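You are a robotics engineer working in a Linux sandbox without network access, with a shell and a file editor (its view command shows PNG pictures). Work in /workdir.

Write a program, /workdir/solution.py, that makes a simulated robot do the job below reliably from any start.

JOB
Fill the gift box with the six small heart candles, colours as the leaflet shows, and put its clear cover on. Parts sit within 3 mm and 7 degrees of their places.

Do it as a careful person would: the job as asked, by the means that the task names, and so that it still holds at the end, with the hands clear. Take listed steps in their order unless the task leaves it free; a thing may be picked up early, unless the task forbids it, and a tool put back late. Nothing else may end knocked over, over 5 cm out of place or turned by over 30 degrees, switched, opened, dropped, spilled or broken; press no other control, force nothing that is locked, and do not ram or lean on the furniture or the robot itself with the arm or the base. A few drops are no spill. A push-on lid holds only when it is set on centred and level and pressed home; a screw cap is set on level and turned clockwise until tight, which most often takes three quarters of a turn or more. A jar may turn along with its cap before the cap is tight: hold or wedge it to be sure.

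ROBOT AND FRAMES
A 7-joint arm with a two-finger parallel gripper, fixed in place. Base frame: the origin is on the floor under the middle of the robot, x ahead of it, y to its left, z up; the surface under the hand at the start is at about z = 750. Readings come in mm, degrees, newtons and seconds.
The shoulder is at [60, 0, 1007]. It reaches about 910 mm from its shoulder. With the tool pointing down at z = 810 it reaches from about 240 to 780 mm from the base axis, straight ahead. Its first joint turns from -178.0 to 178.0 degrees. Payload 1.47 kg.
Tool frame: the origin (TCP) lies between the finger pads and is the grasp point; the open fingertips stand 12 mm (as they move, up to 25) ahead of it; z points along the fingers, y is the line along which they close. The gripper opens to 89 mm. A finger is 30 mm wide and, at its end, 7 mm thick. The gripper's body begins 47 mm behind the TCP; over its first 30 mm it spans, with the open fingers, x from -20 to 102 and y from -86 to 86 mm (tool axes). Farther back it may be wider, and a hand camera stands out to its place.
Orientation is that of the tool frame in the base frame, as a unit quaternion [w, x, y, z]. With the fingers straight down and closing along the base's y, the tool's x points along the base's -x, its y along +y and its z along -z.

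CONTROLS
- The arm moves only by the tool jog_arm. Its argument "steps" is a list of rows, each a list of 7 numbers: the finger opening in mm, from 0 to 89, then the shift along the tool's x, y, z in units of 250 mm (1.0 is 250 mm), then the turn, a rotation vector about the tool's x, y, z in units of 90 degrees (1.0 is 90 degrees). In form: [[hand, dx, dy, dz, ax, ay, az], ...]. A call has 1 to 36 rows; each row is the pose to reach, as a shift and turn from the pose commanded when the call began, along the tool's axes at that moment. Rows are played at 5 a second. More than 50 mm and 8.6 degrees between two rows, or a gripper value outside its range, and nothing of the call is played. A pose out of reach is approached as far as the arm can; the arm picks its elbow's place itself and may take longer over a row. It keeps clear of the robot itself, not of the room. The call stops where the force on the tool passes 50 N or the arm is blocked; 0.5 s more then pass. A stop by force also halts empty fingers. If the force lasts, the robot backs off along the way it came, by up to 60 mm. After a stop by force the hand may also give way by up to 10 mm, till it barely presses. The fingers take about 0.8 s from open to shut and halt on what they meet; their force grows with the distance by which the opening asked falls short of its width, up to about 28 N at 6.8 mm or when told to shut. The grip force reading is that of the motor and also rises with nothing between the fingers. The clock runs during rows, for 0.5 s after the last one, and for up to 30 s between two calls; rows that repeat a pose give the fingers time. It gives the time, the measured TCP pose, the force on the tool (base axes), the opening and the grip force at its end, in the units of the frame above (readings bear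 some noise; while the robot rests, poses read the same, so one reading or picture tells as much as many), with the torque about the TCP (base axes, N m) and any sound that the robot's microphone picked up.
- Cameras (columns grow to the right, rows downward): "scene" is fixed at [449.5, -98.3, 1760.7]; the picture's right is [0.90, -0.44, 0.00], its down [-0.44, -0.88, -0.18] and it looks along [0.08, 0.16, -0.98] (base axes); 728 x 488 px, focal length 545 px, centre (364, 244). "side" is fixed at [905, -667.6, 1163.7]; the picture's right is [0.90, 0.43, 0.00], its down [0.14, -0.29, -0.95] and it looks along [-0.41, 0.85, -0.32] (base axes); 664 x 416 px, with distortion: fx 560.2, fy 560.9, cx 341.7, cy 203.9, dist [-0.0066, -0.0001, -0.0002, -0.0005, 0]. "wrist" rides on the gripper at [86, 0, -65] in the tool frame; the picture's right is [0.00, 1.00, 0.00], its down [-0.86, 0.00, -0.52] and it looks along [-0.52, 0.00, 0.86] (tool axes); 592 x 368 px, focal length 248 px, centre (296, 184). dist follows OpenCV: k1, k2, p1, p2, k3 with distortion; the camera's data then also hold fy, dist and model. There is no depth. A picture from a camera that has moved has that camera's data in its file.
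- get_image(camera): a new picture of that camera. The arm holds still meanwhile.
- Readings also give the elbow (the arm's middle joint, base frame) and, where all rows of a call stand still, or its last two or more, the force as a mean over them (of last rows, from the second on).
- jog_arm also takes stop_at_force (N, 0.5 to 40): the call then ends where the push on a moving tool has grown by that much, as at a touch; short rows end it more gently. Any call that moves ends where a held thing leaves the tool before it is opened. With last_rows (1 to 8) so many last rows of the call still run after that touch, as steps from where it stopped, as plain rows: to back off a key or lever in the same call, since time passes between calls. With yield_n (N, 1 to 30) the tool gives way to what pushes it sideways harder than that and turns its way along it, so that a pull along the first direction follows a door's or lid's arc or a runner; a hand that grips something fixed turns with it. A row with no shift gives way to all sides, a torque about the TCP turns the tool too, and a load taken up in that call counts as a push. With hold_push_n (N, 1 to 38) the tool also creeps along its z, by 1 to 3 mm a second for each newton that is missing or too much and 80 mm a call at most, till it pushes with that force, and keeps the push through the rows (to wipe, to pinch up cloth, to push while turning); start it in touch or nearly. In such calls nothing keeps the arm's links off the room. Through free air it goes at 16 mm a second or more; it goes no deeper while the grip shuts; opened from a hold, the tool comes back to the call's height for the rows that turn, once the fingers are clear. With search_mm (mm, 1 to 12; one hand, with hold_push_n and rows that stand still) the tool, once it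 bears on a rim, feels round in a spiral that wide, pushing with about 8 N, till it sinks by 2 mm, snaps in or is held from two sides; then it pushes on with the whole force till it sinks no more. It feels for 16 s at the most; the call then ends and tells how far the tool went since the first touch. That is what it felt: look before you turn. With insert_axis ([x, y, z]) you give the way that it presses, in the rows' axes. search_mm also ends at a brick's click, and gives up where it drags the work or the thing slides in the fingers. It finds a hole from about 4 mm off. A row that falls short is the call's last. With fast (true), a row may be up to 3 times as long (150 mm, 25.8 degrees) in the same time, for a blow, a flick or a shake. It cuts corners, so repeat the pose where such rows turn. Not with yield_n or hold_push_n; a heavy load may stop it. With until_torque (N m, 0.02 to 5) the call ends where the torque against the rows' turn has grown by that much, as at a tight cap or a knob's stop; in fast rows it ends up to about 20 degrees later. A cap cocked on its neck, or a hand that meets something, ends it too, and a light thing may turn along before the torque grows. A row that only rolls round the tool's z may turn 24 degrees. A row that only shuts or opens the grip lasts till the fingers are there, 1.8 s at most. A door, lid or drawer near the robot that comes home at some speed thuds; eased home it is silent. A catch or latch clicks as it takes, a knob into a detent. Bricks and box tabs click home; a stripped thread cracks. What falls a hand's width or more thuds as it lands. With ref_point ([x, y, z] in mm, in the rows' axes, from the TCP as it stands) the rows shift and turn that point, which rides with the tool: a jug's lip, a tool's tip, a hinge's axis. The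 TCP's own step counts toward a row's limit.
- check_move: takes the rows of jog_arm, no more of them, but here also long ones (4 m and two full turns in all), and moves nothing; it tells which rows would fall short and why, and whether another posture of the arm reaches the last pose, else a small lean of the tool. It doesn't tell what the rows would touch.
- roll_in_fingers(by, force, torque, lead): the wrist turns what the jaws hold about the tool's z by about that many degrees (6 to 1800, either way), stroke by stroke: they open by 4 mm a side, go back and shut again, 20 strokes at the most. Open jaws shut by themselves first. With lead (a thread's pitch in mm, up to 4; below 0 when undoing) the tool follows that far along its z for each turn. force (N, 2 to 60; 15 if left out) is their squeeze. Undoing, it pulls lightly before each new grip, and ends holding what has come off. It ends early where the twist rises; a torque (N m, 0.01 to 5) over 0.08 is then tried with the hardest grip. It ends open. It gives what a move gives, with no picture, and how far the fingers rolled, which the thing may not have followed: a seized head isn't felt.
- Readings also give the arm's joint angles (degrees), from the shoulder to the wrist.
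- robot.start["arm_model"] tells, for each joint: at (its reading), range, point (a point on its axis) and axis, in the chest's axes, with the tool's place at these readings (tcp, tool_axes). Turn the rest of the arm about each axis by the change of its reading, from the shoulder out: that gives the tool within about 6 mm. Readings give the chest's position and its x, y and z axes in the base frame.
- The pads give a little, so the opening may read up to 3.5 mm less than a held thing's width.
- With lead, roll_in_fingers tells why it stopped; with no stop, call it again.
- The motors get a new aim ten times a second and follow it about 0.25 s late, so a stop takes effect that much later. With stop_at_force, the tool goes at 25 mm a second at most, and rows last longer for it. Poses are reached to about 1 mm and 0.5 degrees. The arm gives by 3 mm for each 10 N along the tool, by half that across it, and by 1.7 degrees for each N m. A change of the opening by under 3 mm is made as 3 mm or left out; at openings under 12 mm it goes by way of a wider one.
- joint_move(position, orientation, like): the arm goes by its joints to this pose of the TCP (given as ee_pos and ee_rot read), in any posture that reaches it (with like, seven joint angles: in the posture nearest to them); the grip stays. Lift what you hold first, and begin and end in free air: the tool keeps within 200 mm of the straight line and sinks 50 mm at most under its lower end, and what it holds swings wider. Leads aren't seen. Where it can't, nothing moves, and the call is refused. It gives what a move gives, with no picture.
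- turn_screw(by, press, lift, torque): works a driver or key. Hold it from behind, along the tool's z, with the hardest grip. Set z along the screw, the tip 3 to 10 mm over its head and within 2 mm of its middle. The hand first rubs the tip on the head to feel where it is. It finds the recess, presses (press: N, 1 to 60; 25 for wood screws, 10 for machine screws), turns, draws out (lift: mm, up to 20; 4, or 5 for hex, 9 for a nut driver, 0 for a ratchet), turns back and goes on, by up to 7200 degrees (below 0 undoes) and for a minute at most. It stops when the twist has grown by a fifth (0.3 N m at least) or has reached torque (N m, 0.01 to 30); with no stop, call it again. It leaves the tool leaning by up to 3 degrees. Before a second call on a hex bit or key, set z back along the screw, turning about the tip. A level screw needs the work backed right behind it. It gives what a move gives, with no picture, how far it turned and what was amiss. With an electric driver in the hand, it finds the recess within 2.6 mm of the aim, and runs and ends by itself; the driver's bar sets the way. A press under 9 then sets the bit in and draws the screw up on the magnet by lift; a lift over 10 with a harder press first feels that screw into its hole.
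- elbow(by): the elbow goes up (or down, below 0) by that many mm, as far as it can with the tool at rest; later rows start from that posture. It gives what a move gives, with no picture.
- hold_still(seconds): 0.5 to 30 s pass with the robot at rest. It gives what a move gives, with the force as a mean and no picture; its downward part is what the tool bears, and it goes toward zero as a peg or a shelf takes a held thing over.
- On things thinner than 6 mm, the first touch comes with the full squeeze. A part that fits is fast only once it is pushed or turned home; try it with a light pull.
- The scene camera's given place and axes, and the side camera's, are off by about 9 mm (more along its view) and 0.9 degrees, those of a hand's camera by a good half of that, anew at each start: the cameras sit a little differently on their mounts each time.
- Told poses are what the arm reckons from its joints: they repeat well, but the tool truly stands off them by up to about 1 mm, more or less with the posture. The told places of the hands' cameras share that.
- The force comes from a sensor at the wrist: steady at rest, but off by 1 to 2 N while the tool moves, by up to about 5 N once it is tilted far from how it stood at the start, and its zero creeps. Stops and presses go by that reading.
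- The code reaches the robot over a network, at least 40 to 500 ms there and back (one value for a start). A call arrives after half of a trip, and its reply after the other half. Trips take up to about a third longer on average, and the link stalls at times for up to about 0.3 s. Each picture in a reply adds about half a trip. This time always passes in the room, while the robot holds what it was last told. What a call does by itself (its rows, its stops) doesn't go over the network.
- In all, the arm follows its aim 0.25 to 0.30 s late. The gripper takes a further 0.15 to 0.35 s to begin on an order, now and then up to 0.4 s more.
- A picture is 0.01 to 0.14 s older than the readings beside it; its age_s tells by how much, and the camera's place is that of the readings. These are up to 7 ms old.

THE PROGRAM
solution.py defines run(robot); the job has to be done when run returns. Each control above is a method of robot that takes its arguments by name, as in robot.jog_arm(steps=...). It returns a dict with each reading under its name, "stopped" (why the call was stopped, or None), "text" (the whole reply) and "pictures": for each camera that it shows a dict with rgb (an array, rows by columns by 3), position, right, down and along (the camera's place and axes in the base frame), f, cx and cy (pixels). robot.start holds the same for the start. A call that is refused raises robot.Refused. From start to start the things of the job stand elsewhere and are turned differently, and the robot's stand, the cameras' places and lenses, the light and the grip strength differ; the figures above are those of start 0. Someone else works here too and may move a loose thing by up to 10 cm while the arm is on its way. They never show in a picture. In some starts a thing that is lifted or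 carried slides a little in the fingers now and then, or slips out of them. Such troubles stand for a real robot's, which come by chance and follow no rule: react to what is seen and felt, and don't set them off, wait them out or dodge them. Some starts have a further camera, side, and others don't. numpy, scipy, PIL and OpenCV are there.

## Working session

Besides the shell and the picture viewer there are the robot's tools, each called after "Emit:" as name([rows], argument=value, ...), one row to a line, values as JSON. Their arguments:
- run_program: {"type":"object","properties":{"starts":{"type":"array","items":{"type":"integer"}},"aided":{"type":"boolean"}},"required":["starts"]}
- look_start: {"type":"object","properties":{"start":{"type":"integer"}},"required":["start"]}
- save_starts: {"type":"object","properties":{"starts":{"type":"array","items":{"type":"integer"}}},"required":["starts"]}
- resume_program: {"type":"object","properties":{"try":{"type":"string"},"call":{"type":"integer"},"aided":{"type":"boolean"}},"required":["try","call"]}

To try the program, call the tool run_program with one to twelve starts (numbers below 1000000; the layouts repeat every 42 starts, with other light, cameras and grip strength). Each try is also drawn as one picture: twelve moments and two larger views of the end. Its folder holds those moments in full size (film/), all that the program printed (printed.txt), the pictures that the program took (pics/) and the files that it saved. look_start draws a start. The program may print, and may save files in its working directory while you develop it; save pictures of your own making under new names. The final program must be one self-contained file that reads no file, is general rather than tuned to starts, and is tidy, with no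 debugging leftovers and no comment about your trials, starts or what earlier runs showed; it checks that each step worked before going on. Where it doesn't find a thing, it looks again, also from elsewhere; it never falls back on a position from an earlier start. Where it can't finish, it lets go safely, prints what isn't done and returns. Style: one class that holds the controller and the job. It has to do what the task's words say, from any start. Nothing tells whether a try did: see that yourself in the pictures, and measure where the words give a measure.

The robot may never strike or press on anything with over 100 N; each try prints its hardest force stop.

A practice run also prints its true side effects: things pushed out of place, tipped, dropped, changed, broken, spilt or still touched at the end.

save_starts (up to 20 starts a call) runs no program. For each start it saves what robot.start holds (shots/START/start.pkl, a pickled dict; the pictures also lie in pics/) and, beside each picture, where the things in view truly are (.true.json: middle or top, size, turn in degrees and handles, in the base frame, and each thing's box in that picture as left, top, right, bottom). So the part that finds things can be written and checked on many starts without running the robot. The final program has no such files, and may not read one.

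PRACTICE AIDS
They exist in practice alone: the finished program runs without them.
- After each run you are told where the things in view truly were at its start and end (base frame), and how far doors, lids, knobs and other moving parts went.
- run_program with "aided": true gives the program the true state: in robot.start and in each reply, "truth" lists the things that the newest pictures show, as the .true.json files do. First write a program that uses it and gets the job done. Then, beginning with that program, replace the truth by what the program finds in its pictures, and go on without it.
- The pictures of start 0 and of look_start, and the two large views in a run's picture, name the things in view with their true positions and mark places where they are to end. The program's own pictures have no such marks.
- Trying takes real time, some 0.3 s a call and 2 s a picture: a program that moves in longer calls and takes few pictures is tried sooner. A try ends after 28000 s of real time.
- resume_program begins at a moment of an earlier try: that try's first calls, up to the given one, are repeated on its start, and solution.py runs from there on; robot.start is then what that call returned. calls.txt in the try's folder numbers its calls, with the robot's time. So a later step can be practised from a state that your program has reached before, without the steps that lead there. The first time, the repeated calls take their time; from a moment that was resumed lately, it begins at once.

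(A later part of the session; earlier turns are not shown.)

View /workdir/dev/v/a.png

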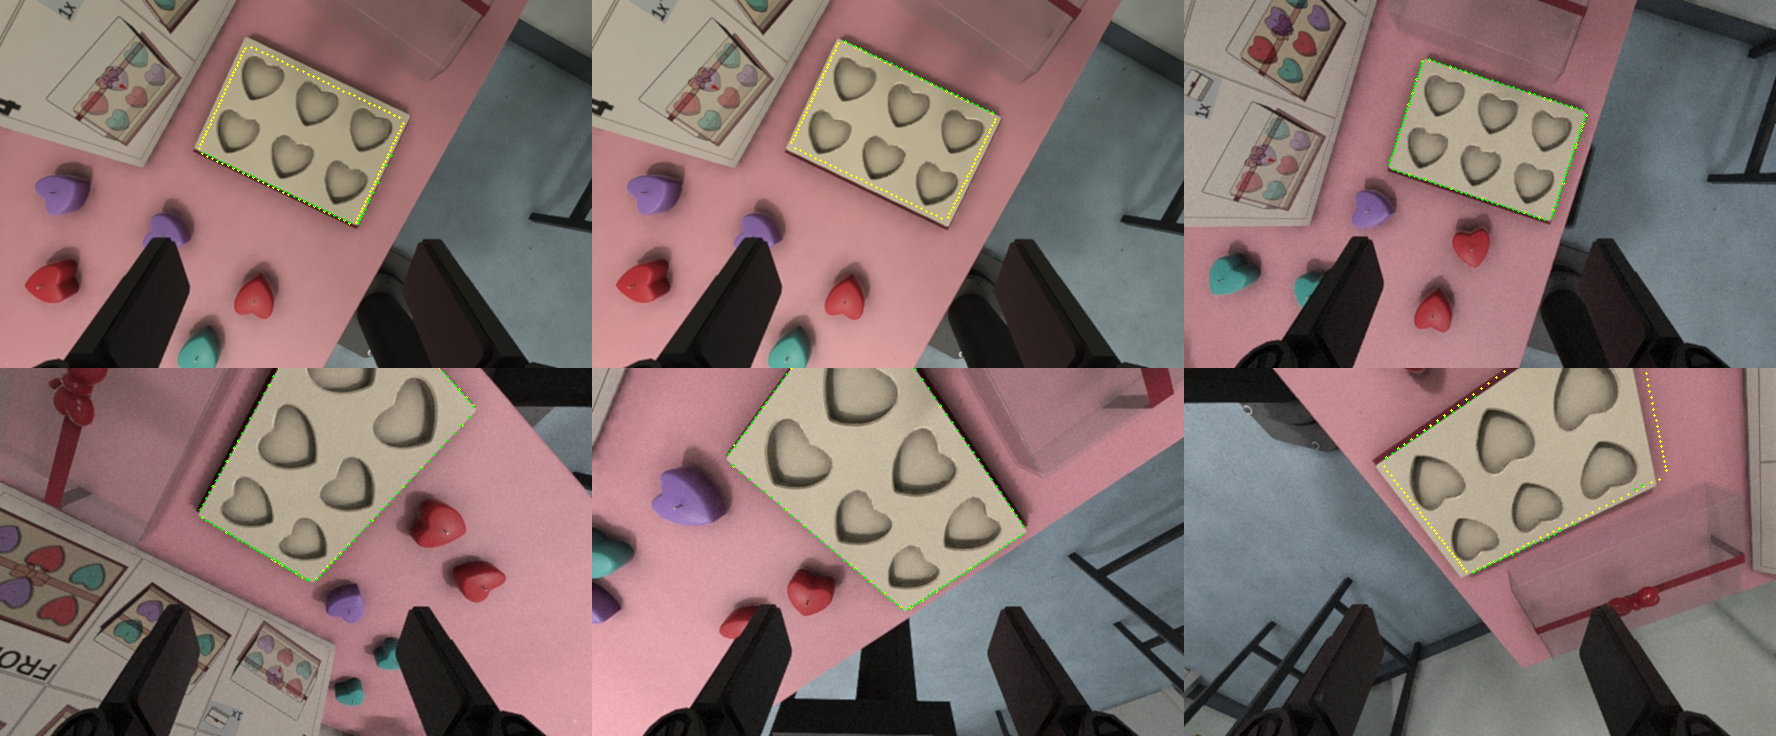

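View /workdir/dev/v/b.png

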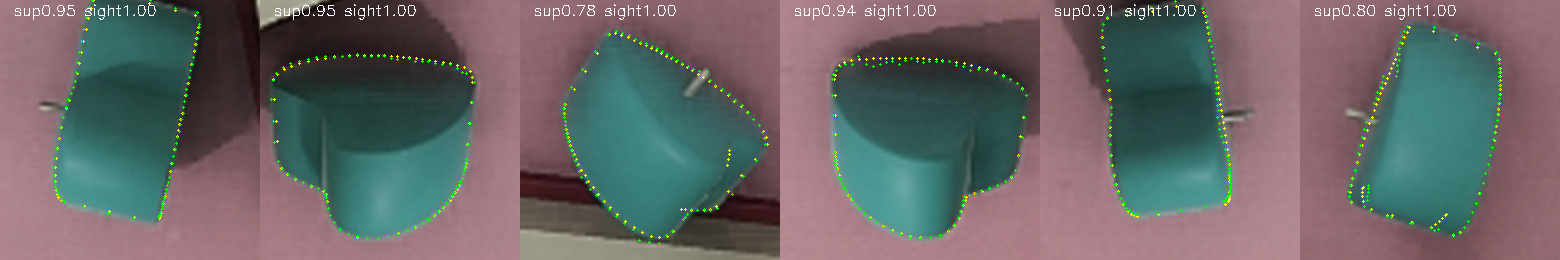

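```bash
cd /workdir/dev; wc -l job.py; sed -n 1,460p job.py
```

```text
1336 job.py
"""Fill the heart gift box as its leaflet shows and put the clear cover on.

Lengths are in mm, angles in degrees. A pose is a 4 x 4 matrix in the base frame. A thing's origin
is the middle of its underside, and hearts point toward their -y. The hand's frame is the tool's,
turned so that z runs up the fingers; its x points toward the wrist camera.
"""
from contextlib import suppress
from copy import copy
from itertools import product
from types import SimpleNamespace

import cv2
import numpy as np
from numpy.linalg import inv, norm
from scipy.interpolate import CubicSpline
from scipy.spatial.transform import Rotation

TABLE = 750.0
COLOURS = ("red", "purple", "teal")

# The parts. The heart's outline is its radius by the angle from the cleft.
BASE, INSERT, POCKET_FLOOR = (224, 154, 5), (212, 142, 19), 9
POCKETS = [(x, y) for y in (32.8, -35.2) for x in (-70, 0, 70)]
HEART = CubicSpline(
    [0, 12, 24, 33, 42, 52, 65, 80, 100, 120, 140, 160, 170, 180],
    [18.23, 20.19, 23.96, 26.64, 27.86, 27.32, 25.07, 22.28, 19.49, 18.01, 17.99, 19.45, 20.94, 22.4])
CANDLE_WIDTH, CANDLE_HEIGHT, BEVEL, WICK = 47, 22.6, 1.4, 33
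COVER, COVER_SEAT, RIBBON, BOW = (219, 149, 42), 5, 12, (50, 29, 60)

# The leaflet, across and up its sheet from the middle heart of the plan's upper row.
LEAN, PLAN_RISE = 60, 90
SHEET, PLAN_FRAME = (-345, 75, -83, 214), (-60.5, 60.5, -61.5, 21.5)
PLAN_HEARTS = [(x, y) for y in (0, -37) for x in (-38, 0, 38)]

# The arm.
UPPER_ARM, FOREARM, FOREARM_BEND, WRIST_LENGTH, WRIST_OFFSET = 297.7, 351.2, 12.75, 246.8, 76.0
FLIP = np.diag([1.0, -1.0, -1.0, 1.0])
WIDE_OPEN, HOVER = 89.0, 45.0

# The map of the table, and the expected error of a pose (x, y, z, turns about them) before a fit.
CELL, CELLS = 2.0, 640
FLAT, SHIFTED, FREE = (20, 20, 0, 0, 0, 20), (1, 1, 0, 0, 0, 0.5), (20, 20, 20, 10, 10, 20)
SLID, LOOSE, SETTLED = (0, 0.2, 5, 0, 3, 0.5), (3, 1, 5, 1, 5, 3), (2, 2, 1, 2, 2, 2)
MOUNT = (6, 6, 6, 0.7, 0.7, 0.7)
NUDGES = [(0, 0), (0, 0), (0, -2), (2, 0), (0, 2), (-2, 0)]


def pose_of(x=0, y=0, z=0, yaw=0, pitch=0, roll=0):
    """Poses from coordinates, which may be arrays."""
    values = np.stack(np.broadcast_arrays(x, y, z, yaw, pitch, roll), -1).astype(float)
    flat = values.reshape(-1, 6)
    poses = np.tile(np.eye(4), (len(flat), 1, 1))
    poses[:, :3, :3] = Rotation.from_euler("ZYX", flat[:, 3:], degrees=True).as_matrix()
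    poses[:, :3, 3] = flat[:, :3]
    return poses.reshape(values.shape[:-1] + (4, 4))


def coordinates(pose):
    return np.r_[pose[:3, 3], Rotation.from_matrix(pose[:3, :3]).as_euler("ZYX", degrees=True)]


def carried(pose, points):
    """Points of a frame in its parent frame."""
    return points @ np.swapaxes(pose[..., :3, :3], -1, -2) + pose[..., None, :3, 3]


def raised(pose, by):
    return pose_of(z=by) @ pose


def apart(a, b):
    """Distance and angle between two poses."""
    turn = Rotation.from_matrix(a[:3, :3].T @ b[:3, :3]).magnitude()
    return norm(a[:3, 3] - b[:3, 3]), np.degrees(turn)


def within(a, b, distance, angle):
    return all(np.less(apart(a, b), (distance, angle)))


def lean_of(poses):
    """The angle between a pose's z and the upright."""
    return np.degrees(np.arccos(np.clip(poses[..., 2, 2], -1, 1)))


def unit(vectors):
    return vectors / (norm(vectors, axis=-1, keepdims=True) + 1e-12)


def dot(a, b):
    return (a * b).sum(-1, keepdims=True)


def at_height(points, z):
    points = np.asarray(points, float)
    return np.c_[points[:, :2], np.broadcast_to(z, len(points))]


def rectangle(length, width):
    return np.array([(1, 1), (-1, 1), (-1, -1), (1, -1)]) * (length / 2, width / 2)


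def block(*spans, step=14):
    """Points on the surface of a block given by its spans in x, y and z."""
    axes = [np.linspace(a, b, int(np.ceil(abs(b - a) / step)) + 1) for a, b in spans]
    points = np.array(list(product(*axes)))
    return points[np.isclose(points[..., None], spans).any((1, 2))]


def lattice(middle, span, rise, step):
    """Points round a middle, up to span aside and up to rise above and below."""
    flat, upright = (np.arange(-(size // step), size // step + 1) * step for size in (span, rise))
    return middle + np.stack(np.meshgrid(flat, flat, upright), -1).reshape(-1, 3)


def stroke(a, b, outward, count):
    """Samples of a straight edge; each row holds a point, the tangent and the outward side."""
    a, b = np.array(a, float), np.array(b, float)
    points = a + (b - a) * (np.arange(count)[:, None] + 1) / (count + 1)
    return np.hstack([points, np.tile(np.r_[unit(b - a), outward], (count, 1))])


def border(corners, count):
    """Samples of the edges of a flat rectangle."""
    return np.vstack([stroke(a, b, unit((a + b) / 2 - corners.mean(0)), count)
                      for a, b in zip(corners, np.roll(corners, -1, 0))])


def heart(count):
    """Points of a candle's outline and their outward normals."""
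    angle = (np.arange(count) + 0.5) * 360 / count - 180
    points = HEART(abs(angle))[:, None] * np.c_[np.sin(np.radians(angle)), np.cos(np.radians(angle))]
    along = unit(np.roll(points, -1, 0) - np.roll(points, 1, 0))
    return at_height(points, 0), at_height(np.c_[-along[:, 1], along[:, 0]], 0)


def on_sheet(points):
    """Points of the leaflet's sheet in the leaflet's frame."""
    x, s = np.asarray(points, float).T
    return np.c_[x, s * np.cos(np.radians(LEAN)), (s + PLAN_RISE) * np.sin(np.radians(LEAN))]


def pinch(turn):
    """Where fingers that are turned so meet a candle's outline: the middle between them, and their offset."""
    level = pose_of(yaw=turn)[:3, :3]
    outline = heart(180)[0] @ level
    left, right = (outline[side * outline[:, 1] > (side * outline[:, 1]).max() - 0.5].mean(0) for side in (1, -1))
    return level @ (left + right) / 2, abs(left - right)[0]


def capsized(pose):
    """The pose of a candle that fills the same space with its other face up."""
    return pose @ pose_of(z=CANDLE_HEIGHT, pitch=180)


def fingertip(opening):
    """How far the fingertips stand ahead of the TCP."""
    return np.interp(opening, [0, 15, 30, 45, 55, 70, 89], [24.3, 25, 25, 23.4, 22.1, 18.7, 12.3])


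class GiftBoxJob:
    """The controller, its picture of the table, and the job."""

    def __init__(self, robot):
        self.robot = robot
        self.troubles = RuntimeError, robot.Refused
        self.state = robot.start
        self.opening = WIDE_OPEN
        chest = np.array(self.state["chest axes"]).T
        self.shoulder = self.state["chest position"] + chest @ self.state["arm_model"]["point"][1]
        self.lens = inv(self.hand) @ self.told_pose(self.state["pictures"]["wrist"])
        self.mount = np.eye(4)
        self.calibrated = False

        scene = self.told_pose(self.state["pictures"]["scene"])
        self.middle = self.on_level(scene[:3, 3], scene[:3, 2], TABLE)
        span = (np.arange(CELLS) - CELLS / 2) * CELL
        self.cells = np.stack(np.meshgrid(span, span, [0]), -1)[:, :, 0] + self.middle
        self.table = np.zeros((CELLS, CELLS), np.uint8)

        self.box, self.cover, self.leaflet = map(self.thing, ("box", "cover", "leaflet"))
        self.candles, self.held = [], None
        self.pockets, self.seat = [], self.place("cover", 0, 0, COVER_SEAT)

    @staticmethod
    def thing(kind, pose=None):
        """Something loose. It is sure once the wrist camera has measured it, askew if not flat on the table."""
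        return SimpleNamespace(kind=kind, pose=pose, sure=False, askew=False, seen_from=None, in_hand=None)

    @staticmethod
    def place(kind, *position):
        """Where a part belongs, in the box's frame."""
        return SimpleNamespace(kind=kind, pose=pose_of(*position), filled=False)

    def goal(self, place):
        return self.box.pose @ place.pose

    @property
    def filled(self):
        return [pocket for pocket in self.pockets if pocket.filled]

    @staticmethod
    def name(kind):
        return f"{kind} candle" if kind in COLOURS else kind

    # ---- Pictures ----

    @staticmethod
    def told_pose(picture):
        pose = np.eye(4)
        axes = np.array([picture["right"], picture["down"], picture["along"]]).T
        pose[:3, :3], pose[:3, 3] = Rotation.from_matrix(axes).as_matrix(), picture["position"]
        return pose

    @staticmethod
    def on_level(origin, ray, z):
        return origin + ray * (z - origin[2]) / ray[2]

    def camera(self, view):
        return view.told @ self.mount if view.wrist else view.told

    def look(self, camera="wrist"):
        return self.view_of(self.robot.get_image(camera=camera)["pictures"][camera], camera == "wrist")

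    def view_of(self, picture, wrist):
        """A picture with its colour classes (-1 to 1) and the shades in which outlines are found."""
        image = cv2.GaussianBlur(np.asarray(picture["rgb"], np.float32), (0, 0), 0.6) + 8
        green = image[..., 1]
        warm, blue, light = np.log(image[..., 0] / green), np.log(image[..., 2] / green), image.max(2)

        def both(*margins):
            return np.clip(np.min(margins, 0) / 0.05, -1, 1).astype(np.float32)

        lit = (light - 36) / 100
        classes = dict(
            red=both(warm - 0.58, blue + 0.12, lit), teal=both(-0.3 - warm, 0.12 - blue, lit),
            purple=both(blue - 0.19, warm - 0.02, 0.5 - warm, lit), warm=both(warm - 0.17, lit),
            pale=both(0.17 - warm, warm + 0.14, 0.06 - blue, lit - 0.15),
            table=both(warm - 0.17, 0.55 - warm, blue + 0.1, 0.2 - blue, lit))
        inks = [both(warm - 0.42, lit), both(blue - 0.09, 0.42 - warm, warm + 0.08, lit), both(-0.2 - warm, lit)]
        classes["ink"] = np.max(inks, 0)
        shades = dict(red=warm / 0.8, teal=-warm, purple=blue / 0.4, leaflet=-warm / 0.4,
                      box=green / 50, cover=-green / 50)
        view = SimpleNamespace(
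            wrist=wrist, told=self.told_pose(picture), f=picture["f"], image=image, classes=classes, inks=inks,
            shades=shades, centre=np.array([picture["cx"], picture["cy"]]) - 0.5, open=np.ones_like(green))
        if wrist:
            view.hand = view.told @ inv(self.lens)
            for part in self.finger_parts(self.state["grip_width"]):
                self.blank(view, view.open, carried(view.hand, part), 4)
        return view

    def project(self, view, points):
        camera = self.camera(view)
        local = (points - camera[:3, 3]) @ camera[:3, :3]
        pixels = view.f * local[..., :2] / np.maximum(local[..., 2:], 1) + view.centre
        return np.clip(pixels, -1e4, 1e4)

    def blank(self, view, mask, points, margin):
        """Clears the part of a mask that a convex body covers."""
        hull = cv2.convexHull(np.round(self.project(view, points)).astype(np.int32))
        cv2.fillConvexPoly(mask, hull, 0)
        cv2.polylines(mask, [hull], True, 0, 2 * margin)

    @staticmethod
    def sample(image, pixels):
        """Values at pixels; 0 outside the picture."""
        grid = pixels.astype(np.float32).reshape(-1, pixels.shape[-2], 2)
        return cv2.remap(image, grid, None, cv2.INTER_LINEAR).reshape(pixels.shape[:-1] + image.shape[2:])

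    # ---- Finding things in a picture ----

    @staticmethod
    def outline(kind, eye):
        """Samples of the edges by which a thing is measured, as seen from eye (in its frame)."""
        if kind == "box":
            return border(at_height(rectangle(*INSERT[:2]), INSERT[2]), 30)
        if kind == "leaflet":
            sheet, frame = (on_sheet([(a, c), (b, c), (b, d), (a, d)]) for a, b, c, d in (SHEET, PLAN_FRAME))
            return np.vstack([border(sheet, 30)[:30], border(frame, 12) * np.repeat([1, 1, -1], 3)])
        if kind == "cover":
            end, side, top = COVER[0] / 2, RIBBON / 2, COVER[2]
            edges = []
            for a, b in product((-1, 1), repeat=2):
                edges += [stroke((a * 32, b * side, top), (a * end, b * side, top), (0, b, 0), 14),
                          stroke((a * end, 0, top), (a * end, b * side, top), (a, 0, 0), 3),
                          stroke((a * end, b * side, 0), (a * end, b * side, top - 14), (0, b, 0), 6),
                          stroke((a * end, 0, 0), (a * end, b * side, 0), (0, 0, -1), 3)]
            return np.vstack(edges)
        points, normals = heart(72)
        points -= BEVEL * normals
        tangents, up = np.cross(normals, (0, 0, 1)), np.array([0.0, 0.0, 1.0])
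        facing = dot(normals, eye - points)[:, 0] > 0
        edges = []
        for z, sign in ((BEVEL, -1), (CANDLE_HEIGHT - BEVEL, 1)):
            rim = facing != (sign * (eye[2] - z) > 0)
            edges.append(np.hstack([at_height(points, z), tangents, normals + sign * up])[rim])
        for k in np.flatnonzero((facing != np.roll(facing, 1)) & (norm(points - (0, 18, 0), axis=1) > 10)):
            edges.append(stroke(points[k], points[k] + CANDLE_HEIGHT * up, normals[k], 3))
        edges = np.vstack(edges)
        across = unit(np.cross(edges[:, 3:6], edges[:, :3] - eye))
        edges[:, 6:] = across * np.sign(dot(across, edges[:, 6:]))
        edges[:, :3] += BEVEL * edges[:, 6:]
        return edges

    def probes(self, kind, eye):
        """Groups of points of a thing with the colour class that they show (or lack) and a weight."""
        if kind == "box":
            def rings(*grown):
                return np.vstack([border(at_height(rectangle(INSERT[0] + by, INSERT[1] + by), INSERT[2]),
                                         5)[:, :3] for by in grown])
            return [(rings(-8, -22), "pale", 0.5), (rings(20, 40), "warm", 0.5)]
        if kind == "cover":
            along = [-104, -90, -75, -60, -45, 45, 60, 75, 90, 104]
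            ribbon = at_height([(x, 0) for x in along], COVER[2])
            beside = at_height([*product(along, (-15, 15)), (-124, 0), (124, 0)], COVER[2])
            bow = at_height(list(product((-14, 14), (-8, 8))), COVER[2] + 8)
            return [(ribbon, "red", 0.45), (beside, "red", -0.35), (bow, "red", 0.2)]
        if kind == "leaflet":
            left, right, foot, _ = SHEET
            across = np.linspace(left + 15, right - 10, 12)
            paper = on_sheet([*product(across, (foot + 8, 45)), *product((-19, 19), (-50, -30, 10))])
            before = on_sheet([(x, -PLAN_RISE) for x in across]) - (0, 10, 0)
            frame = on_sheet([*product((-40, 0, 40), (-60, 20)), *product((-59, 59), (-40, 0))])
            return [(on_sheet(PLAN_HEARTS), "ink", 0.35), (paper, "pale", 0.35), (before, "pale", -0.2),
                    (frame, "warm", 0.1)]
        edges = self.outline(kind, eye)[::2]
        return [(edges[:, :3] - 3 * edges[:, 6:], kind, 0.5), (edges[:, :3] + 3 * edges[:, 6:], kind, -0.5)]

    def search(self, views, kind, places, turns):
        """Scores and poses, the best first: for each turn the best of the places for the thing's mark."""
        mark, colour = self.mark(kind)
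        classes = [{name: image * view.open for name, image in view.classes.items()} for view in views]
        shown = sum(np.concatenate([self.sample(shows[colour], self.project(view, part[:, None]))[:, 0]
                                    for part in np.array_split(places, 8)]) for view, shows in zip(views, classes))
        places, found = places[shown >= min(shown.max(), 0.01)], []
        for turn in turns if shown.max() > 0 else ():
            score = 0
            for view, shows in zip(views, classes):
                eye = (self.camera(view)[:3, 3] - places.mean(0)) @ turn[:3, :3] + mark
                for points, name, weight in self.probes(kind, eye):
                    pixels = self.project(view, places[:, None] + carried(turn, points - mark))
                    score = score + weight * self.sample(shows[name], pixels).mean(1) / len(views)
            found.append((score.max(), pose_of(*places[score.argmax()]) @ turn @ pose_of(*-mark)))
        return sorted(found, key=lambda entry: -entry[0])

    @staticmethod
    def mark(kind):
        """A point on a thing's upright axis and the colour class that it shows from every side."""
        height, colour = dict(box=(INSERT[2], "pale"), cover=(COVER[2] + 6, "red"),
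                              leaflet=(on_sheet([(0, 0)])[0, 2], "ink")).get(kind, (12, kind))
        return np.array([0, 0, height], float), colour

    def match(self, view, kind, pose, reach):
        """Pairs the outline's points with edges within reach. Its sight is the share of the outline that is
        in the picture, its support the share of that which lies on an edge."""
        eye = inv(self.camera(view)) @ pose
        edges = self.outline(kind, inv(eye)[:3, 3])
        points = carried(pose, edges[:, :3])
        local = carried(eye, edges[:, :3])
        across = np.cross(edges[:, 3:6] @ eye[:3, :3].T, local)
        normals = unit((across * np.sign(dot(across, edges[:, 6:] @ eye[:3, :3].T)))[:, :2])
        pixels, zoom = self.project(view, points), view.f / np.maximum(local[:, 2], 1)
        limit = np.clip(reach * zoom, 2.5, 24)[:, None]
        offsets = np.arange(-np.ceil(limit.max()) - 1, np.ceil(limit.max()) + 1.1, 0.5)
        lines = pixels[:, None] + normals[:, None] * offsets[:, None]
        shade, clear = self.sample(view.shades[kind], lines), self.sample(view.open, lines) > 0.99
        if kind in COLOURS and self.calibrated:
            clear[self.over_box(points) & (points[:, 2] < TABLE + INSERT[2] - 1)] = False
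        slope = np.where(clear[:, :-2] & clear[:, 2:], shade[:, :-2] - shade[:, 2:], np.nan)
        before, here, after, offsets = slope[:, :-2], slope[:, 1:-1], slope[:, 2:], offsets[2:-2]
        peaks = np.where((here >= before) & (here > after) & (abs(offsets) <= limit), here, 0)
        index = np.arange(len(edges)), (peaks * (1 - 0.5 * (offsets / limit) ** 2)).argmax(1)
        found, sharp = peaks[index] > 0.05, np.clip(peaks[index] / 0.22, 0, 1)
        bulge = np.where(found, (before - 2 * here + after)[index], -1)
        shift = offsets[index[1]] + np.where(found, (before - after)[index], 0) / bulge / 4
        if kind in COLOURS:
            # A change of hue leans toward the darker side; the mix of the two colours shows the true edge.
            lines = pixels[:, None] + normals[:, None] * (shift[:, None] + np.linspace(-2.5, 2.5, 11))[..., None]
            colours = self.sample(view.image, lines)
            colours -= colours[:, -1:]
            mix = np.clip(dot(colours, colours[:, :1]) / (dot(colours[:, :1], colours[:, :1]) + 1), 0, 1)
            shift += (mix.sum((1, 2)) - 5.5) / 2 * sharp
        sighted = clear[:, 2:-2][:, abs(offsets) <= 2].all(1)
        close = np.exp(-0.5 * (shift * np.maximum(sharp, 0.4) / np.maximum(0.9, 0.6 * zoom)) ** 2)
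        return SimpleNamespace(
            points=edges[found, :3], pixels=(pixels + normals * shift[:, None])[found], normals=normals[found],
            weights=sharp[found] ** 2, sight=sighted.mean(),
            support=(close * found)[sighted].sum() / max(sighted.sum(), 1))

    def fit(self, kind, pose, views, spread, reach=5, pivot=np.eye(4), mount=(0,) * 6, seeds=None):
        """Fits a pose to the outline in some views; spread holds in the frame pivot of the thing. With mount,
        the wrist camera's mount is fitted too, from the edges that seeds (poses in each camera's frame) lie on."""
        scale, moved = np.r_[spread, mount] * np.tile(np.repeat([1, np.pi / 180], 3), 2), np.zeros(12)
        for turn, share in enumerate((1, 1, 1, 0.7, 0.5, 0.3, 0.3, 0.3)):
            hessian, gradient = np.eye(12), moved.copy()
            for (k, view), (part, place) in product(enumerate(views), self.parts(kind)):
                start = self.camera(view) @ seeds[k] if seeds and turn < 6 else pose
                seen = self.match(view, part, start @ place, reach * share)
                if not len(seen.points):
                    continue
                eye, points = inv(self.camera(view)) @ pose @ pivot, carried(inv(pivot) @ place, seen.points)
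                local = carried(eye, points)
                rays = local[:, :2] / local[:, 2:]
                errors = dot(view.f * rays + view.centre - seen.pixels, seen.normals)[:, 0]
                by_place = np.c_[seen.normals, -dot(rays, seen.normals)] * view.f / local[:, 2:]
                by_thing = by_place @ eye[:3, :3]
                slopes = scale * np.c_[by_thing, np.cross(points, by_thing), -by_place, np.cross(by_place, local)]
                weights = seen.weights / (1 + (errors / max(0.7, 2 * np.median(abs(errors)))) ** 2)
                hessian += slopes.T @ (slopes * weights[:, None])
                gradient += slopes.T @ (errors * weights)
            step = -np.linalg.solve(hessian, gradient)
            moved += step
            changes = [pose_of(*part[:3], *np.degrees(part[:2:-1])) for part in np.split(step * scale, 2)]
            pose, self.mount = pose @ pivot @ changes[0] @ inv(pivot), self.mount @ changes[1]
        return pose

    def parts(self, kind):
        """What a thing is measured by. The cover blurs the box's edges, so a full box's candles count too."""
        inside = self.pockets if kind == "box" and len(self.filled) == len(POCKETS) else []
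        return [(kind, np.eye(4))] + [(pocket.kind, pocket.pose) for pocket in inside]

    def support(self, view, kind, pose):
        seen = [self.match(view, part, pose @ place, 2) for part, place in self.parts(kind)]
        return np.mean([part.support for part in seen if part.sight > 0.25] or [0])

    def fits(self, view, kind, pose):
        return self.support(view, kind, pose) > (0.6 if kind in COLOURS else 0.5)

    @staticmethod
    def distinct(found, count, angle):
        """The first poses of a search that are turned well apart."""
        poses = []
        for _, pose in found:
            if len(poses) < count and all(apart(pose, other)[1] > angle for other in poses):
                poses.append(pose)
        return poses

    def find(self, view, kind, near, span, rough=False):
        """The pose of a thing that stands on the table within span of near, or None. Only in a rough search
        may its outline fail to fit."""
        step, turn = (3, 12) if kind in COLOURS else (5, 4) if kind == "cover" else (7, 6)
        mark = self.mark(kind)[0]
        turns = pose_of(yaw=np.arange(0, 180 if kind in ("box", "cover") else 360, turn))
        found = self.search([view], kind, lattice(np.r_[near[:2], TABLE] + mark, span, 0, step), turns)
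        poses = []
        for pose in self.distinct(found, 3 if kind in COLOURS else 1, 70):
            turns = pose_of(yaw=coordinates(pose)[3] + turn * np.linspace(-1, 1, 5))
            score, pose = self.search([view], kind, lattice(pose[:3, 3] + mark, step, 0, step / 2), turns)[0]
            if score > (0.62 if kind == "leaflet" else 0.45):
                fitted = self.fit(kind, pose, [view], FREE if rough and kind == "box" else FLAT, 4)
                poses += [fitted] if self.fits(view, kind, fitted) else [pose] if rough else []
        return max(poses, key=lambda pose: self.support(view, kind, pose), default=None)

    def find_askew(self, views, kind, near):
        """The pose of a candle or the cover that may lie any way, from several views, or None."""
        if kind == "cover":
            places = lattice(np.r_[near[:2], TABLE + COVER[2] + 26], 50, 24, 6)
            turns = pose_of(0, 0, 0, *np.meshgrid(np.arange(0, 180, 4), (-12, 0, 12), (-14, 0, 14)))
        else:
```

```bash
cd /workdir/dev; sed -n 460,900p job.py
```

```text
        else:
            places = lattice(np.r_[near[:2], TABLE + 36], 90, 24, 6)
            core = block((-9, 9), (-9, 9), (-6, 6), step=12)
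            solid = sum(self.sample(view.classes[kind] * view.open, self.project(view, places[:, None] + core)).mean(1)
                        for view in views)
            best = places[(solid > solid.max() - 0.15) & (norm(places - places[solid.argmax()], axis=1) < 30)]
            places = lattice(best.mean(0), 8, 8, 4)
            leans = [pose_of(yaw=way, pitch=lean) @ pose_of(yaw=-way) for lean in range(0, 91, 18)
                     for way in np.linspace(0, 360, 1 + int(16 * np.sin(np.radians(lean))), endpoint=False)]
            turns = np.array(leans)[:, None] @ pose_of(yaw=np.arange(0, 360, 24))
        found = self.search(views, kind, places, turns.reshape(-1, 4, 4))
        middle = pose_of(*self.mark(kind)[0])
        poses = [self.fit(kind, pose, views, FREE, 6, middle) for pose in self.distinct(found, 24, 12)]
        scores = [np.mean([self.support(view, kind, pose) for view in views]) for pose in poses]
        if not poses or max(scores) < 0.42:
            return None
        pose = poses[np.argmax(scores)]
        if kind == "cover":
            return self.turned_like(pose, self.cover.pose)
        return max(pose, capsized(pose), key=lambda pose: sum(self.wick(view, kind, pose) for view in views))

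    def wick(self, view, colour, pose):
        """Above 0 where a wick shows on a candle's top, below 0 where that face is bare, 0 where it is hidden."""
        spot = lattice(np.array([0, 0, CANDLE_HEIGHT + 1.5]), 6.3, 0, 0.7)
        pixels = self.project(view, carried(pose, spot[norm(spot[:, :2], axis=1) < 6.5]))
        facing = unit(self.camera(view)[:3, 3] - pose[:3, 3]) @ pose[:3, 2]
        if facing < 0.3 or self.sample(view.open, pixels).min() < 0.99:
            return 0
        shade = self.sample(view.shades[colour], pixels)
        return facing * min(0.7 - shade.min() / max(np.median(shade), 0.1), 0.3)

    def way_round(self, view, kind, pose):
        """Above 0 where the pockets or the bow's loops lie as pose has them, below 0 where reversed."""
        scores = []
        for turned in (pose, pose @ pose_of(yaw=180)):
            if kind == "cover":
                loops = at_height(list(product((-21, -19, 19, 21), (11, 12))), COVER[2] + 9)
                pixels = self.project(view, carried(turned, loops))
                scores.append(self.sample(view.classes["red"] * view.open, pixels).mean() / 2)
            else:
                points, normals = heart(36)
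                rims = np.vstack([points + 2 * normals + (x, y, INSERT[2]) for x, y in POCKETS])
                slope = cv2.blur(np.hypot(*np.gradient(view.shades["box"])), (3, 3)) * view.open
                scores.append(np.log(self.sample(slope, self.project(view, carried(turned, rims))).mean() + 1e-3))
        return scores[0] - scores[1]

    # ---- Keeping track of the table ----

    def observe(self, camera="wrist"):
        view = self.look(camera)
        self.take_in(view)
        return view

    def take_in(self, view):
        """Measures what a calibrated wrist picture shows; other pictures only tell where to look."""
        exact = view.wrist and self.calibrated
        for thing in (self.box, self.leaflet, self.cover):
            if thing is self.held or thing.askew or (thing is self.cover and self.seat.filled):
                continue
            if exact and thing.pose is not None:
                self.track(view, thing)
            elif not thing.sure:
                pose = self.find(view, thing.kind, self.middle, 550, rough=True)
                thing.pose = thing.pose if pose is None else pose
        if self.held is None:
            self.track_candles(view, exact)
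        if exact:
            self.map_table(view)
            self.read_plan(view)

    def track(self, view, thing):
        """Follows the box, the leaflet or the cover."""
        kind, sight = thing.kind, self.match(view, thing.kind, thing.pose, 1).sight
        if sight < 0.25 or norm(self.camera(view)[:3, 3] - thing.pose[:3, 3]) > 420:
            return
        pose = self.fit(kind, thing.pose, [view], FLAT if sight > 0.45 else SHIFTED, 3)
        if thing.sure and self.fits(view, kind, pose):
            thing.pose = pose
        elif sight > 0.45:
            pose = self.find(view, kind, thing.pose[:3, 3], 130, rough=kind == "cover")
            thing.sure = False
            if pose is not None and kind != "leaflet":
                pose = self.turned_like(pose, thing.pose)
                score = self.way_round(view, kind, pose)
                if score < -0.25 and (kind == "cover" or not self.filled):
                    pose = pose @ pose_of(yaw=180)
            if pose is not None and kind != "cover":
                thing.pose, thing.sure = pose, True
            elif pose is not None and abs(score) > 0.4 and self.fits(view, kind, pose):
                self.enter(thing, pose, view)
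            elif pose is not None:
                thing.pose = pose

    @staticmethod
    def turned_like(pose, other):
        """The pose or its half turn, whichever is nearer to the other."""
        return pose if apart(pose, other)[1] < 90 else pose @ pose_of(yaw=180)

    def enter(self, thing, pose, view):
        """Notes a part's pose as flat on the table; it is sure once a view from another side agrees."""
        side = unit(self.camera(view)[:3, 3] - pose[:3, 3])
        blocked = self.over_box(carried(pose, self.load_points(thing.kind)), 8).any()
        if thing.seen_from is None or blocked or not within(pose, thing.pose, 4.5, 9):
            thing.sure, thing.seen_from = False, side
        elif norm(side - thing.seen_from) > 0.35:
            thing.sure = True
        thing.pose = pose

    def enter_askew(self, thing, pose):
        thing.pose, thing.sure, thing.askew = pose, True, True
        if thing is not self.cover:
            self.candles = [other for other in self.candles if other.kind != thing.kind
                            or norm(other.pose[:2, 3] - pose[:2, 3]) > (20 if other.sure else 60)] + [thing]

    @staticmethod
    def doubt(thing):
        thing.sure, thing.askew, thing.seen_from = False, False, None

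    def expect(self, thing, pose):
        """Notes that a part is to be looked for under a pose."""
        thing.pose = pose_of(*pose[:2, 3], TABLE, coordinates(pose)[3])
        self.doubt(thing)
        if thing is not self.cover:
            self.candles.append(thing)

    def over_box(self, points, margin=0):
        return (abs(carried(inv(self.box.pose), points)[:, :2]) < np.divide(INSERT[:2], 2) + margin).all(1)

    def unclaimed(self, view, colour, candles, margin):
        """The part of a view where a colour belongs neither to these candles nor to anything but a candle."""
        bodies = [carried(candle.pose, self.solids(colour)[0]) for candle in candles if candle.kind == colour]
        bodies += [carried(self.goal(pocket), self.solids(colour)[0])
                   for pocket in self.filled if pocket.kind == colour]
        if self.leaflet.pose is not None:
            bodies.append(carried(self.leaflet.pose, on_sheet(list(product(SHEET[:2], SHEET[2:])))))
        if self.cover.pose is not None and colour == "red":
            bodies.append(carried(self.cover.pose, block((-30, 30), (-18, 18), (COVER[2], BOW[2]))))
        mask = view.open.copy()
        for body in bodies:
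            self.blank(view, mask, body, margin)
        return mask

    def track_candles(self, view, exact):
        """Drops the loose candles that are gone and notes each patch of wax."""
        for candle in list(self.candles):
            pixels = self.project(view, carried(candle.pose, at_height(heart(12)[0] * 0.6, 12)))
            if exact and self.sample(view.open, pixels).min() > 0.99:
                if self.sample(view.classes[candle.kind], pixels).mean() < 0:
                    self.forget(candle)

        camera, (rows, columns) = self.camera(view), np.indices(view.open.shape)
        rays = np.dstack([(columns - view.centre[0]) / view.f, (rows - view.centre[1]) / view.f,
                          np.ones(rows.shape)]) @ camera[:3, :3].T
        depth = (camera[2, 3] - TABLE - 12) / np.maximum(-rays[..., 2], 1e-3)
        spots = camera[:3, 3] + rays * depth[..., None] - (0, 0, 12)
        near = depth * norm(rays, axis=2) < (450 if exact else 1800)
        for colour in COLOURS:
            loose = self.unclaimed(view, colour, [candle for candle in self.candles if candle.askew], 3 if exact else 8)
            mask = np.uint8(view.classes[colour] * loose * near > 0)
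            mask = cv2.morphologyEx(mask, cv2.MORPH_CLOSE, np.ones((5, 5)))
            radius = cv2.distanceTransform(np.pad(mask, 1), cv2.DIST_L2, 3)[1:-1, 1:-1] * depth / view.f
            while radius.max() > 12:
                spot = spots[np.unravel_index(radius.argmax(), radius.shape)]
                self.blank(view, radius, spot + block((-28, 28), (-28, 28), (0, 24), step=60), 1)
                self.note_candle(view, colour, spot, exact)

    def note_candle(self, view, colour, spot, exact):
        """Enters a patch of wax in the list of loose candles."""
        ring = spot + heart(24)[0] * 2.2
        ground = np.maximum(view.classes["table"], view.classes["pale"]) * view.open
        if self.sample(ground, self.project(view, ring)).mean() < 0.1 or self.behind(spot) > 70:
            return
        pose = self.find(view, colour, spot, 12, rough=not exact)
        gaps = [norm(candle.pose[:2, 3] - spot[:2]) if candle.kind == colour else np.inf for candle in self.candles]
        if min(gaps, default=np.inf) < (32 if exact else 45):
            candle = self.candles[np.argmin(gaps)]
        else:
            candle = self.thing(colour, pose_of(*spot) if pose is None else pose)
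            self.candles.append(candle)
        if exact and not candle.askew:
            if pose is not None:
                self.enter(candle, pose, view)
            elif self.match(view, colour, candle.pose, 1).sight > 0.95:
                candle.sure = False

    def forget(self, candle):
        self.candles = [other for other in self.candles if other is not candle]

    def known(self, kind):
        return [thing for thing in (self.box, self.cover, *self.candles)
                if thing.kind == kind and thing.pose is not None]

    def behind(self, points):
        """How far points lie behind the leaflet's plan."""
        if self.leaflet.pose is None:
            return np.zeros(np.shape(points)[:-1])
        return (points - self.leaflet.pose[:3, 3]) @ self.leaflet.pose[:3, 1]

    def read_plan(self, view):
        """Reads the colour for each pocket from the leaflet's view from above."""
        if self.pockets or not self.leaflet.sure:
            return
        spots = np.array([on_sheet(rectangle(7, 7) + middle) for middle in PLAN_HEARTS])
        pixels = self.project(view, carried(self.leaflet.pose, spots))
        scores = np.array([self.sample(ink * view.open, pixels).mean(1) for ink in view.inks])
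        if scores.max(0).min() > 0.4:
            plan = [COLOURS[k] for k in scores.argmax(0)]
            self.pockets = [self.place(colour, x, y, POCKET_FLOOR) for colour, (x, y) in zip(plan, POCKETS)]
            print("The leaflet shows", ", ".join(plan[:3]), "behind", ", ".join(plan[3:]))

    @staticmethod
    def solids(kind):
        """The corners of the convex bodies that make up a thing."""
        if kind in COLOURS:
            prisms = [(heart(24)[0], CANDLE_HEIGHT), (rectangle(14, 14), WICK)]
        else:
            prisms = [(rectangle(*size[:2]), size[2]) for size in ((BASE, INSERT) if kind == "box" else (COVER, BOW))]
        return [np.vstack([at_height(outline, 0), at_height(outline, height)]) for outline, height in prisms]

    def cell_of(self, points):
        return np.clip(np.round((points[..., :2] - self.middle[:2]) / CELL + CELLS / 2), 0, CELLS - 1).astype(np.int32)

    def footprint(self, points):
        return cv2.fillConvexPoly(np.zeros((CELLS, CELLS), np.uint8), cv2.convexHull(self.cell_of(points)), 1)

    def map_table(self, view):
        """Marks where the table's top is seen, or lies under a known thing."""
        shown = self.sample(view.classes["table"] * view.open, self.project(view, self.cells)) > 0
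        self.table |= shown & (norm(self.cells - self.camera(view)[:3, 3], axis=2) < 650)
        for thing in (self.box, self.cover, *self.candles):
            if (thing.sure or thing.seen_from is not None) and thing is not self.held:
                size = dict(box=BASE, cover=COVER).get(thing.kind, (CANDLE_WIDTH,) * 2)
                self.table |= self.footprint(carried(thing.pose, at_height(rectangle(size[0] + 24, size[1] + 24), 0)))

    def terrain(self, without=None):
        """Heights of all that the hand must keep off: a close map and one with room to spare."""
        heights, clutter = np.zeros((CELLS, CELLS), np.float32), np.zeros_like(self.table)
        disc = cv2.getStructuringElement(cv2.MORPH_ELLIPSE, (15, 15))
        table, behind = cv2.morphologyEx(self.table, cv2.MORPH_OPEN, disc), self.behind(self.cells)
        if table.any():
            clutter = self.footprint(self.cells[table > 0]) & (1 - table) & (behind > -120)
        if self.leaflet.pose is not None:
            sheet = self.footprint(carried(self.leaflet.pose, at_height(list(product(SHEET[:2], (-45, 200))), 0)))
            ramp = (behind - on_sheet([(0, -PLAN_RISE)])[0, 1] + 2) * np.tan(np.radians(LEAN))
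            heights = np.float32(np.maximum(sheet * ramp, (behind > 125) * 700))
            clutter &= 1 - cv2.dilate(sheet, disc, iterations=2)
        heights = np.maximum(heights, cv2.morphologyEx(clutter, cv2.MORPH_OPEN, disc) * np.float32(150))

        things = [(thing.kind, thing.pose) for thing in (self.box, self.cover, *self.candles)
                  if thing.pose is not None and thing is not without]
        for kind, pose in things + [(pocket.kind, self.goal(pocket)) for pocket in self.filled]:
            for solid in self.solids(kind):
                corners = carried(pose, solid)
                heights = np.maximum(heights, self.footprint(corners) * np.float32(corners[:, 2].max() - TABLE))
        close, roomy = cv2.dilate(heights, np.ones((3, 3))), cv2.dilate(heights, disc)
        return SimpleNamespace(close=close, roomy=roomy, table=cv2.erode(table, disc))

    def under(self, chart, poses, points):
        """The chart's values under points that ride on poses, and the points' heights."""
        places = carried(poses, points)
        cells = self.cell_of(places)
        return chart[cells[..., 1], cells[..., 0]], places[..., 2] - TABLE

    def headroom(self, chart, poses, points):
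        ground, heights = self.under(chart, poses, points)
        return (heights - ground).min(-1)

    # ---- What the arm and hand can do ----

    @property
    def hand(self):
        pose = np.eye(4)
        pose[:3, :3] = Rotation.from_quat(np.roll(self.state["ee_rot"], -1)).as_matrix()
        pose[:3, 3] = self.state["ee_pos"]
        return pose @ FLIP

    @staticmethod
    def finger_parts(opening):
        tip, inner = -fingertip(opening), opening / 2
        parts = [block((-15, 15), (inner, inner + 7), (tip, tip + 9), step=10),
                 block((-15, 15), (inner, inner + 13), (tip + 9, tip + 45), step=13),
                 block((-18, 18), (inner, inner + 42), (tip + 45, 85))]
        return [part * (1, side, 1) for part in parts for side in (1, -1)]

    @staticmethod
    def body_points():
        return np.vstack([block((-38, 38), (-52, 52), (47, 150), step=26),
                          block((38, 105), (-18, 18), (47, 95), step=18),
                          block((-66, -38), (-18, 18), (85, 125), step=20),
                          block((-55, 55), (-55, 55), (150, 300), step=55)])

    def hand_points(self, opening):
        return np.vstack([*self.finger_parts(opening), self.body_points()])

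    @staticmethod
    def load_points(kind):
        if kind == "cover":
            return block((-COVER[0] / 2, COVER[0] / 2), (-COVER[1] / 2, COVER[1] / 2), (0, 0), step=20)
        return np.vstack([np.zeros(3), heart(12)[0], at_height(heart(12)[0], CANDLE_HEIGHT)])

    def posture(self, hands):
        """The stretch of the arm, the bend of the wrist and its roll, with the elbow up."""
        down = -hands[..., :3, 2]
        flange = hands[..., :3, 3] - WRIST_LENGTH * down - self.shoulder
        aside = unit(dot(flange, down) * down - flange)
        for _ in range(10):
            wrist = flange + WRIST_OFFSET * aside
            stretch, out = norm(wrist, axis=-1, keepdims=True), unit(wrist)
            cosine = (FOREARM ** 2 + stretch ** 2 - UPPER_ARM ** 2) / (2 * FOREARM * stretch)
            dip = np.arccos(np.clip(cosine, -1, 1)) + np.radians(FOREARM_BEND)
            forearm = np.cos(dip) * out - np.sin(dip) * unit((0, 0, 1) - out[..., 2:] * out)
            aside = unit(aside + unit(dot(forearm, down) * down - forearm))
        bend = np.arccos(np.clip(dot(forearm, down), -1, 1)) * -np.sign(dot(aside, out * (1, 1, 0)))
        roll = np.arctan2(dot(np.cross(-aside, hands[..., :3, 0]), down), dot(-aside, hands[..., :3, 0]))
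        return stretch[..., 0], np.degrees(bend[..., 0]), np.degrees(roll[..., 0])

    def strain(self, hands):
        """A cost for nearing the arm's limits; infinite past them."""
        stretch, bend, roll = self.posture(hands)
        cost = np.maximum([(stretch - 610) / 12, (34 - bend) / 6, (abs(roll) - 135) / 12], 0).sum(0)
        return np.where((stretch < 636) & (stretch > 260) & (bend > 18) & (abs(roll) < 163), cost, np.inf)

    def grip_cost(self, hands, opening, terrain):
        """The cost of bringing the hand straight down to each of these poses."""
        slant = np.degrees(np.arcsin(np.minimum(abs(hands[..., 2, 1]), 1)))
        able = (slant < 20) & (lean_of(hands) < 65)
        cost = np.where(able, (slant / 6) ** 2, np.inf)
        cost[able] += np.maximum(self.strain(hands[able]), self.strain(raised(hands[able], HOVER)))
        able = np.isfinite(cost)
        fingers, body = np.vstack(self.finger_parts(opening)), self.body_points()
        clear = (self.headroom(terrain.close, hands[able], fingers) > 0.5) & (
            self.headroom(terrain.close, hands[able], body) > 12)
        tight = [self.headroom(terrain.roomy, hands[able], part) < room for part, room in ((fingers, 0), (body, 10))]
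        cost[able] += np.where(clear, tight[0] + 3.0 * tight[1], np.inf)
        return cost

    def heading(self, points):
        """The direction from the shoulder to points."""
        x, y = np.moveaxis(points[..., :2] - self.shoulder[:2], -1, 0)
        return np.degrees(np.arctan2(y, x))

    def unwound(self, hand):
        """A hand pose's coordinates with its yaw counted as the wrist's roll allows."""
        values, outward = coordinates(hand), self.heading(hand[:3, 3])
        values[3] = outward + (values[3] - outward + 180) % 360 - 180
        return values

    @staticmethod
    def subdivide(corners, step):
        rows = [corners[0]]
        for a, b in zip(corners, corners[1:]):
            count = int(np.ceil(max(norm(b[:3] - a[:3]) / step, norm(b[3:] - a[3:]) / 7.5)))
            rows += list(np.linspace(a, b, count + 1)[1:])
        return np.array(rows)

    def route(self, start, goal, terrain, opening, load=None):
        """Hand poses from start to goal that pass over everything, or None. load: a held thing's points."""
        a, b = self.unwound(start), self.unwound(goal)
        points = self.hand_points(opening) if load is None else np.vstack([self.hand_points(opening), load])

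        def follow(*between):
            rows = self.subdivide([a, *between, b], 30)
            if not np.isfinite(self.strain(pose_of(*rows.T))).all():
                return np.inf, None
            needed = rows[:, 2] + np.maximum(14 - self.headroom(terrain.roomy, pose_of(*rows.T), points), 0)
            gaps = abs(np.subtract.outer(*[np.arange(len(rows))] * 2))
            rows[:, 2] = (needed - 20 * np.maximum(gaps - 1, 0)).max(1)
            poses = pose_of(*self.subdivide([a, *rows, b], 40).T)
            if abs(np.diff(self.posture(poses)[2], prepend=self.posture(start)[2])).max() > 45:
                return np.inf, None
            cost = len(poses) / 10 + self.strain(poses).max()
            if load is not None:
                cost += (self.under(terrain.table, poses, load.mean(0)[None])[0] == 0).sum()
            return cost, poses

        best = follow()
        if best[0] > 5 + max(self.strain(np.array([start, goal]))):
            outward = self.heading(np.array([a[:3], b[:3]]))
            for angle, radius, level in product(np.linspace(*outward, 3), (380, 460, 540, 620), (1, 0)):
                spot = self.shoulder + pose_of(yaw=angle)[:3, 0] * radius
                turns = [np.r_[spot[:2], max(a[2], b[2]), end[3], end[4:] * level] for end in (a, b)]
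                best = min(best, follow(*turns), follow(np.mean(turns, 0)), key=lambda way: way[0])
        return best[1] if np.isfinite(best[0]) else None

    # ---- Moving ----

    def jog(self, hands, **guard):
        """Plays hand poses as rows; tells whether they ran to their end."""
        for first in range(0, len(hands), 20):
            local = inv(self.hand @ FLIP) @ np.array(hands[first:first + 20]) @ FLIP
            turns = Rotation.from_matrix(local[:, :3, :3]).as_rotvec(degrees=True)
            rows = np.c_[np.full(len(local), self.opening), local[:, :3, 3] / 250, turns / 90]
            self.state = self.robot.jog_arm(steps=rows.tolist(), **guard)
            if self.held and ("left the tool" in str(self.state["stopped"])
                              or self.state["grip_width"] < self.opening + 5):
                self.lose()
            if self.state["stopped"]:
                return False
        return True

    def lose(self):
        """Notes that the held thing has fallen, so that it is looked for under the hand."""
        thing, self.held = self.held, None
        self.expect(thing, self.hand @ thing.in_hand)
        raise RuntimeError("it slipped out of the fingers")

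    def line(self, goal, step):
        start, end = coordinates(self.hand), coordinates(goal)
        end[3] = start[3] + (end[3] - start[3] + 180) % 360 - 180
        return list(pose_of(*self.subdivide([start, end], step)[1:].T))

    def run_through(self, hands):
        if not self.jog([*hands, hands[-1]]):
            raise RuntimeError(f"the arm was stopped: {self.state['stopped']}")
        distance, angle = apart(self.hand, hands[-1])
        if distance > 4 or angle > 3:
            raise RuntimeError("the arm did not reach its goal")

    def shift(self, goal):
        self.run_through(self.line(goal, 20))

    def lower(self, goal, force, step=4):
        """Goes down until it touches something; tells how far above the goal that was."""
        self.jog(self.line(goal, step), stop_at_force=force)
        return self.hand[2, 3] - goal[2, 3]

    def set_fingers(self, opening):
        self.opening = float(np.clip(opening, 0, WIDE_OPEN))
        self.jog([self.hand] * 4)

    def load(self):
        return carried(self.held.in_hand, self.load_points(self.held.kind)) if self.held else None

    def cross(self, goal):
        """Goes over everything to a pose."""
        opening = max(self.opening, self.state["grip_width"])
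        hands = self.route(self.hand, goal, self.terrain(self.held), opening, self.load())
        if hands is None:
            raise RuntimeError("there is no clear way for the arm")
        self.run_through(list(hands[1:]))
```

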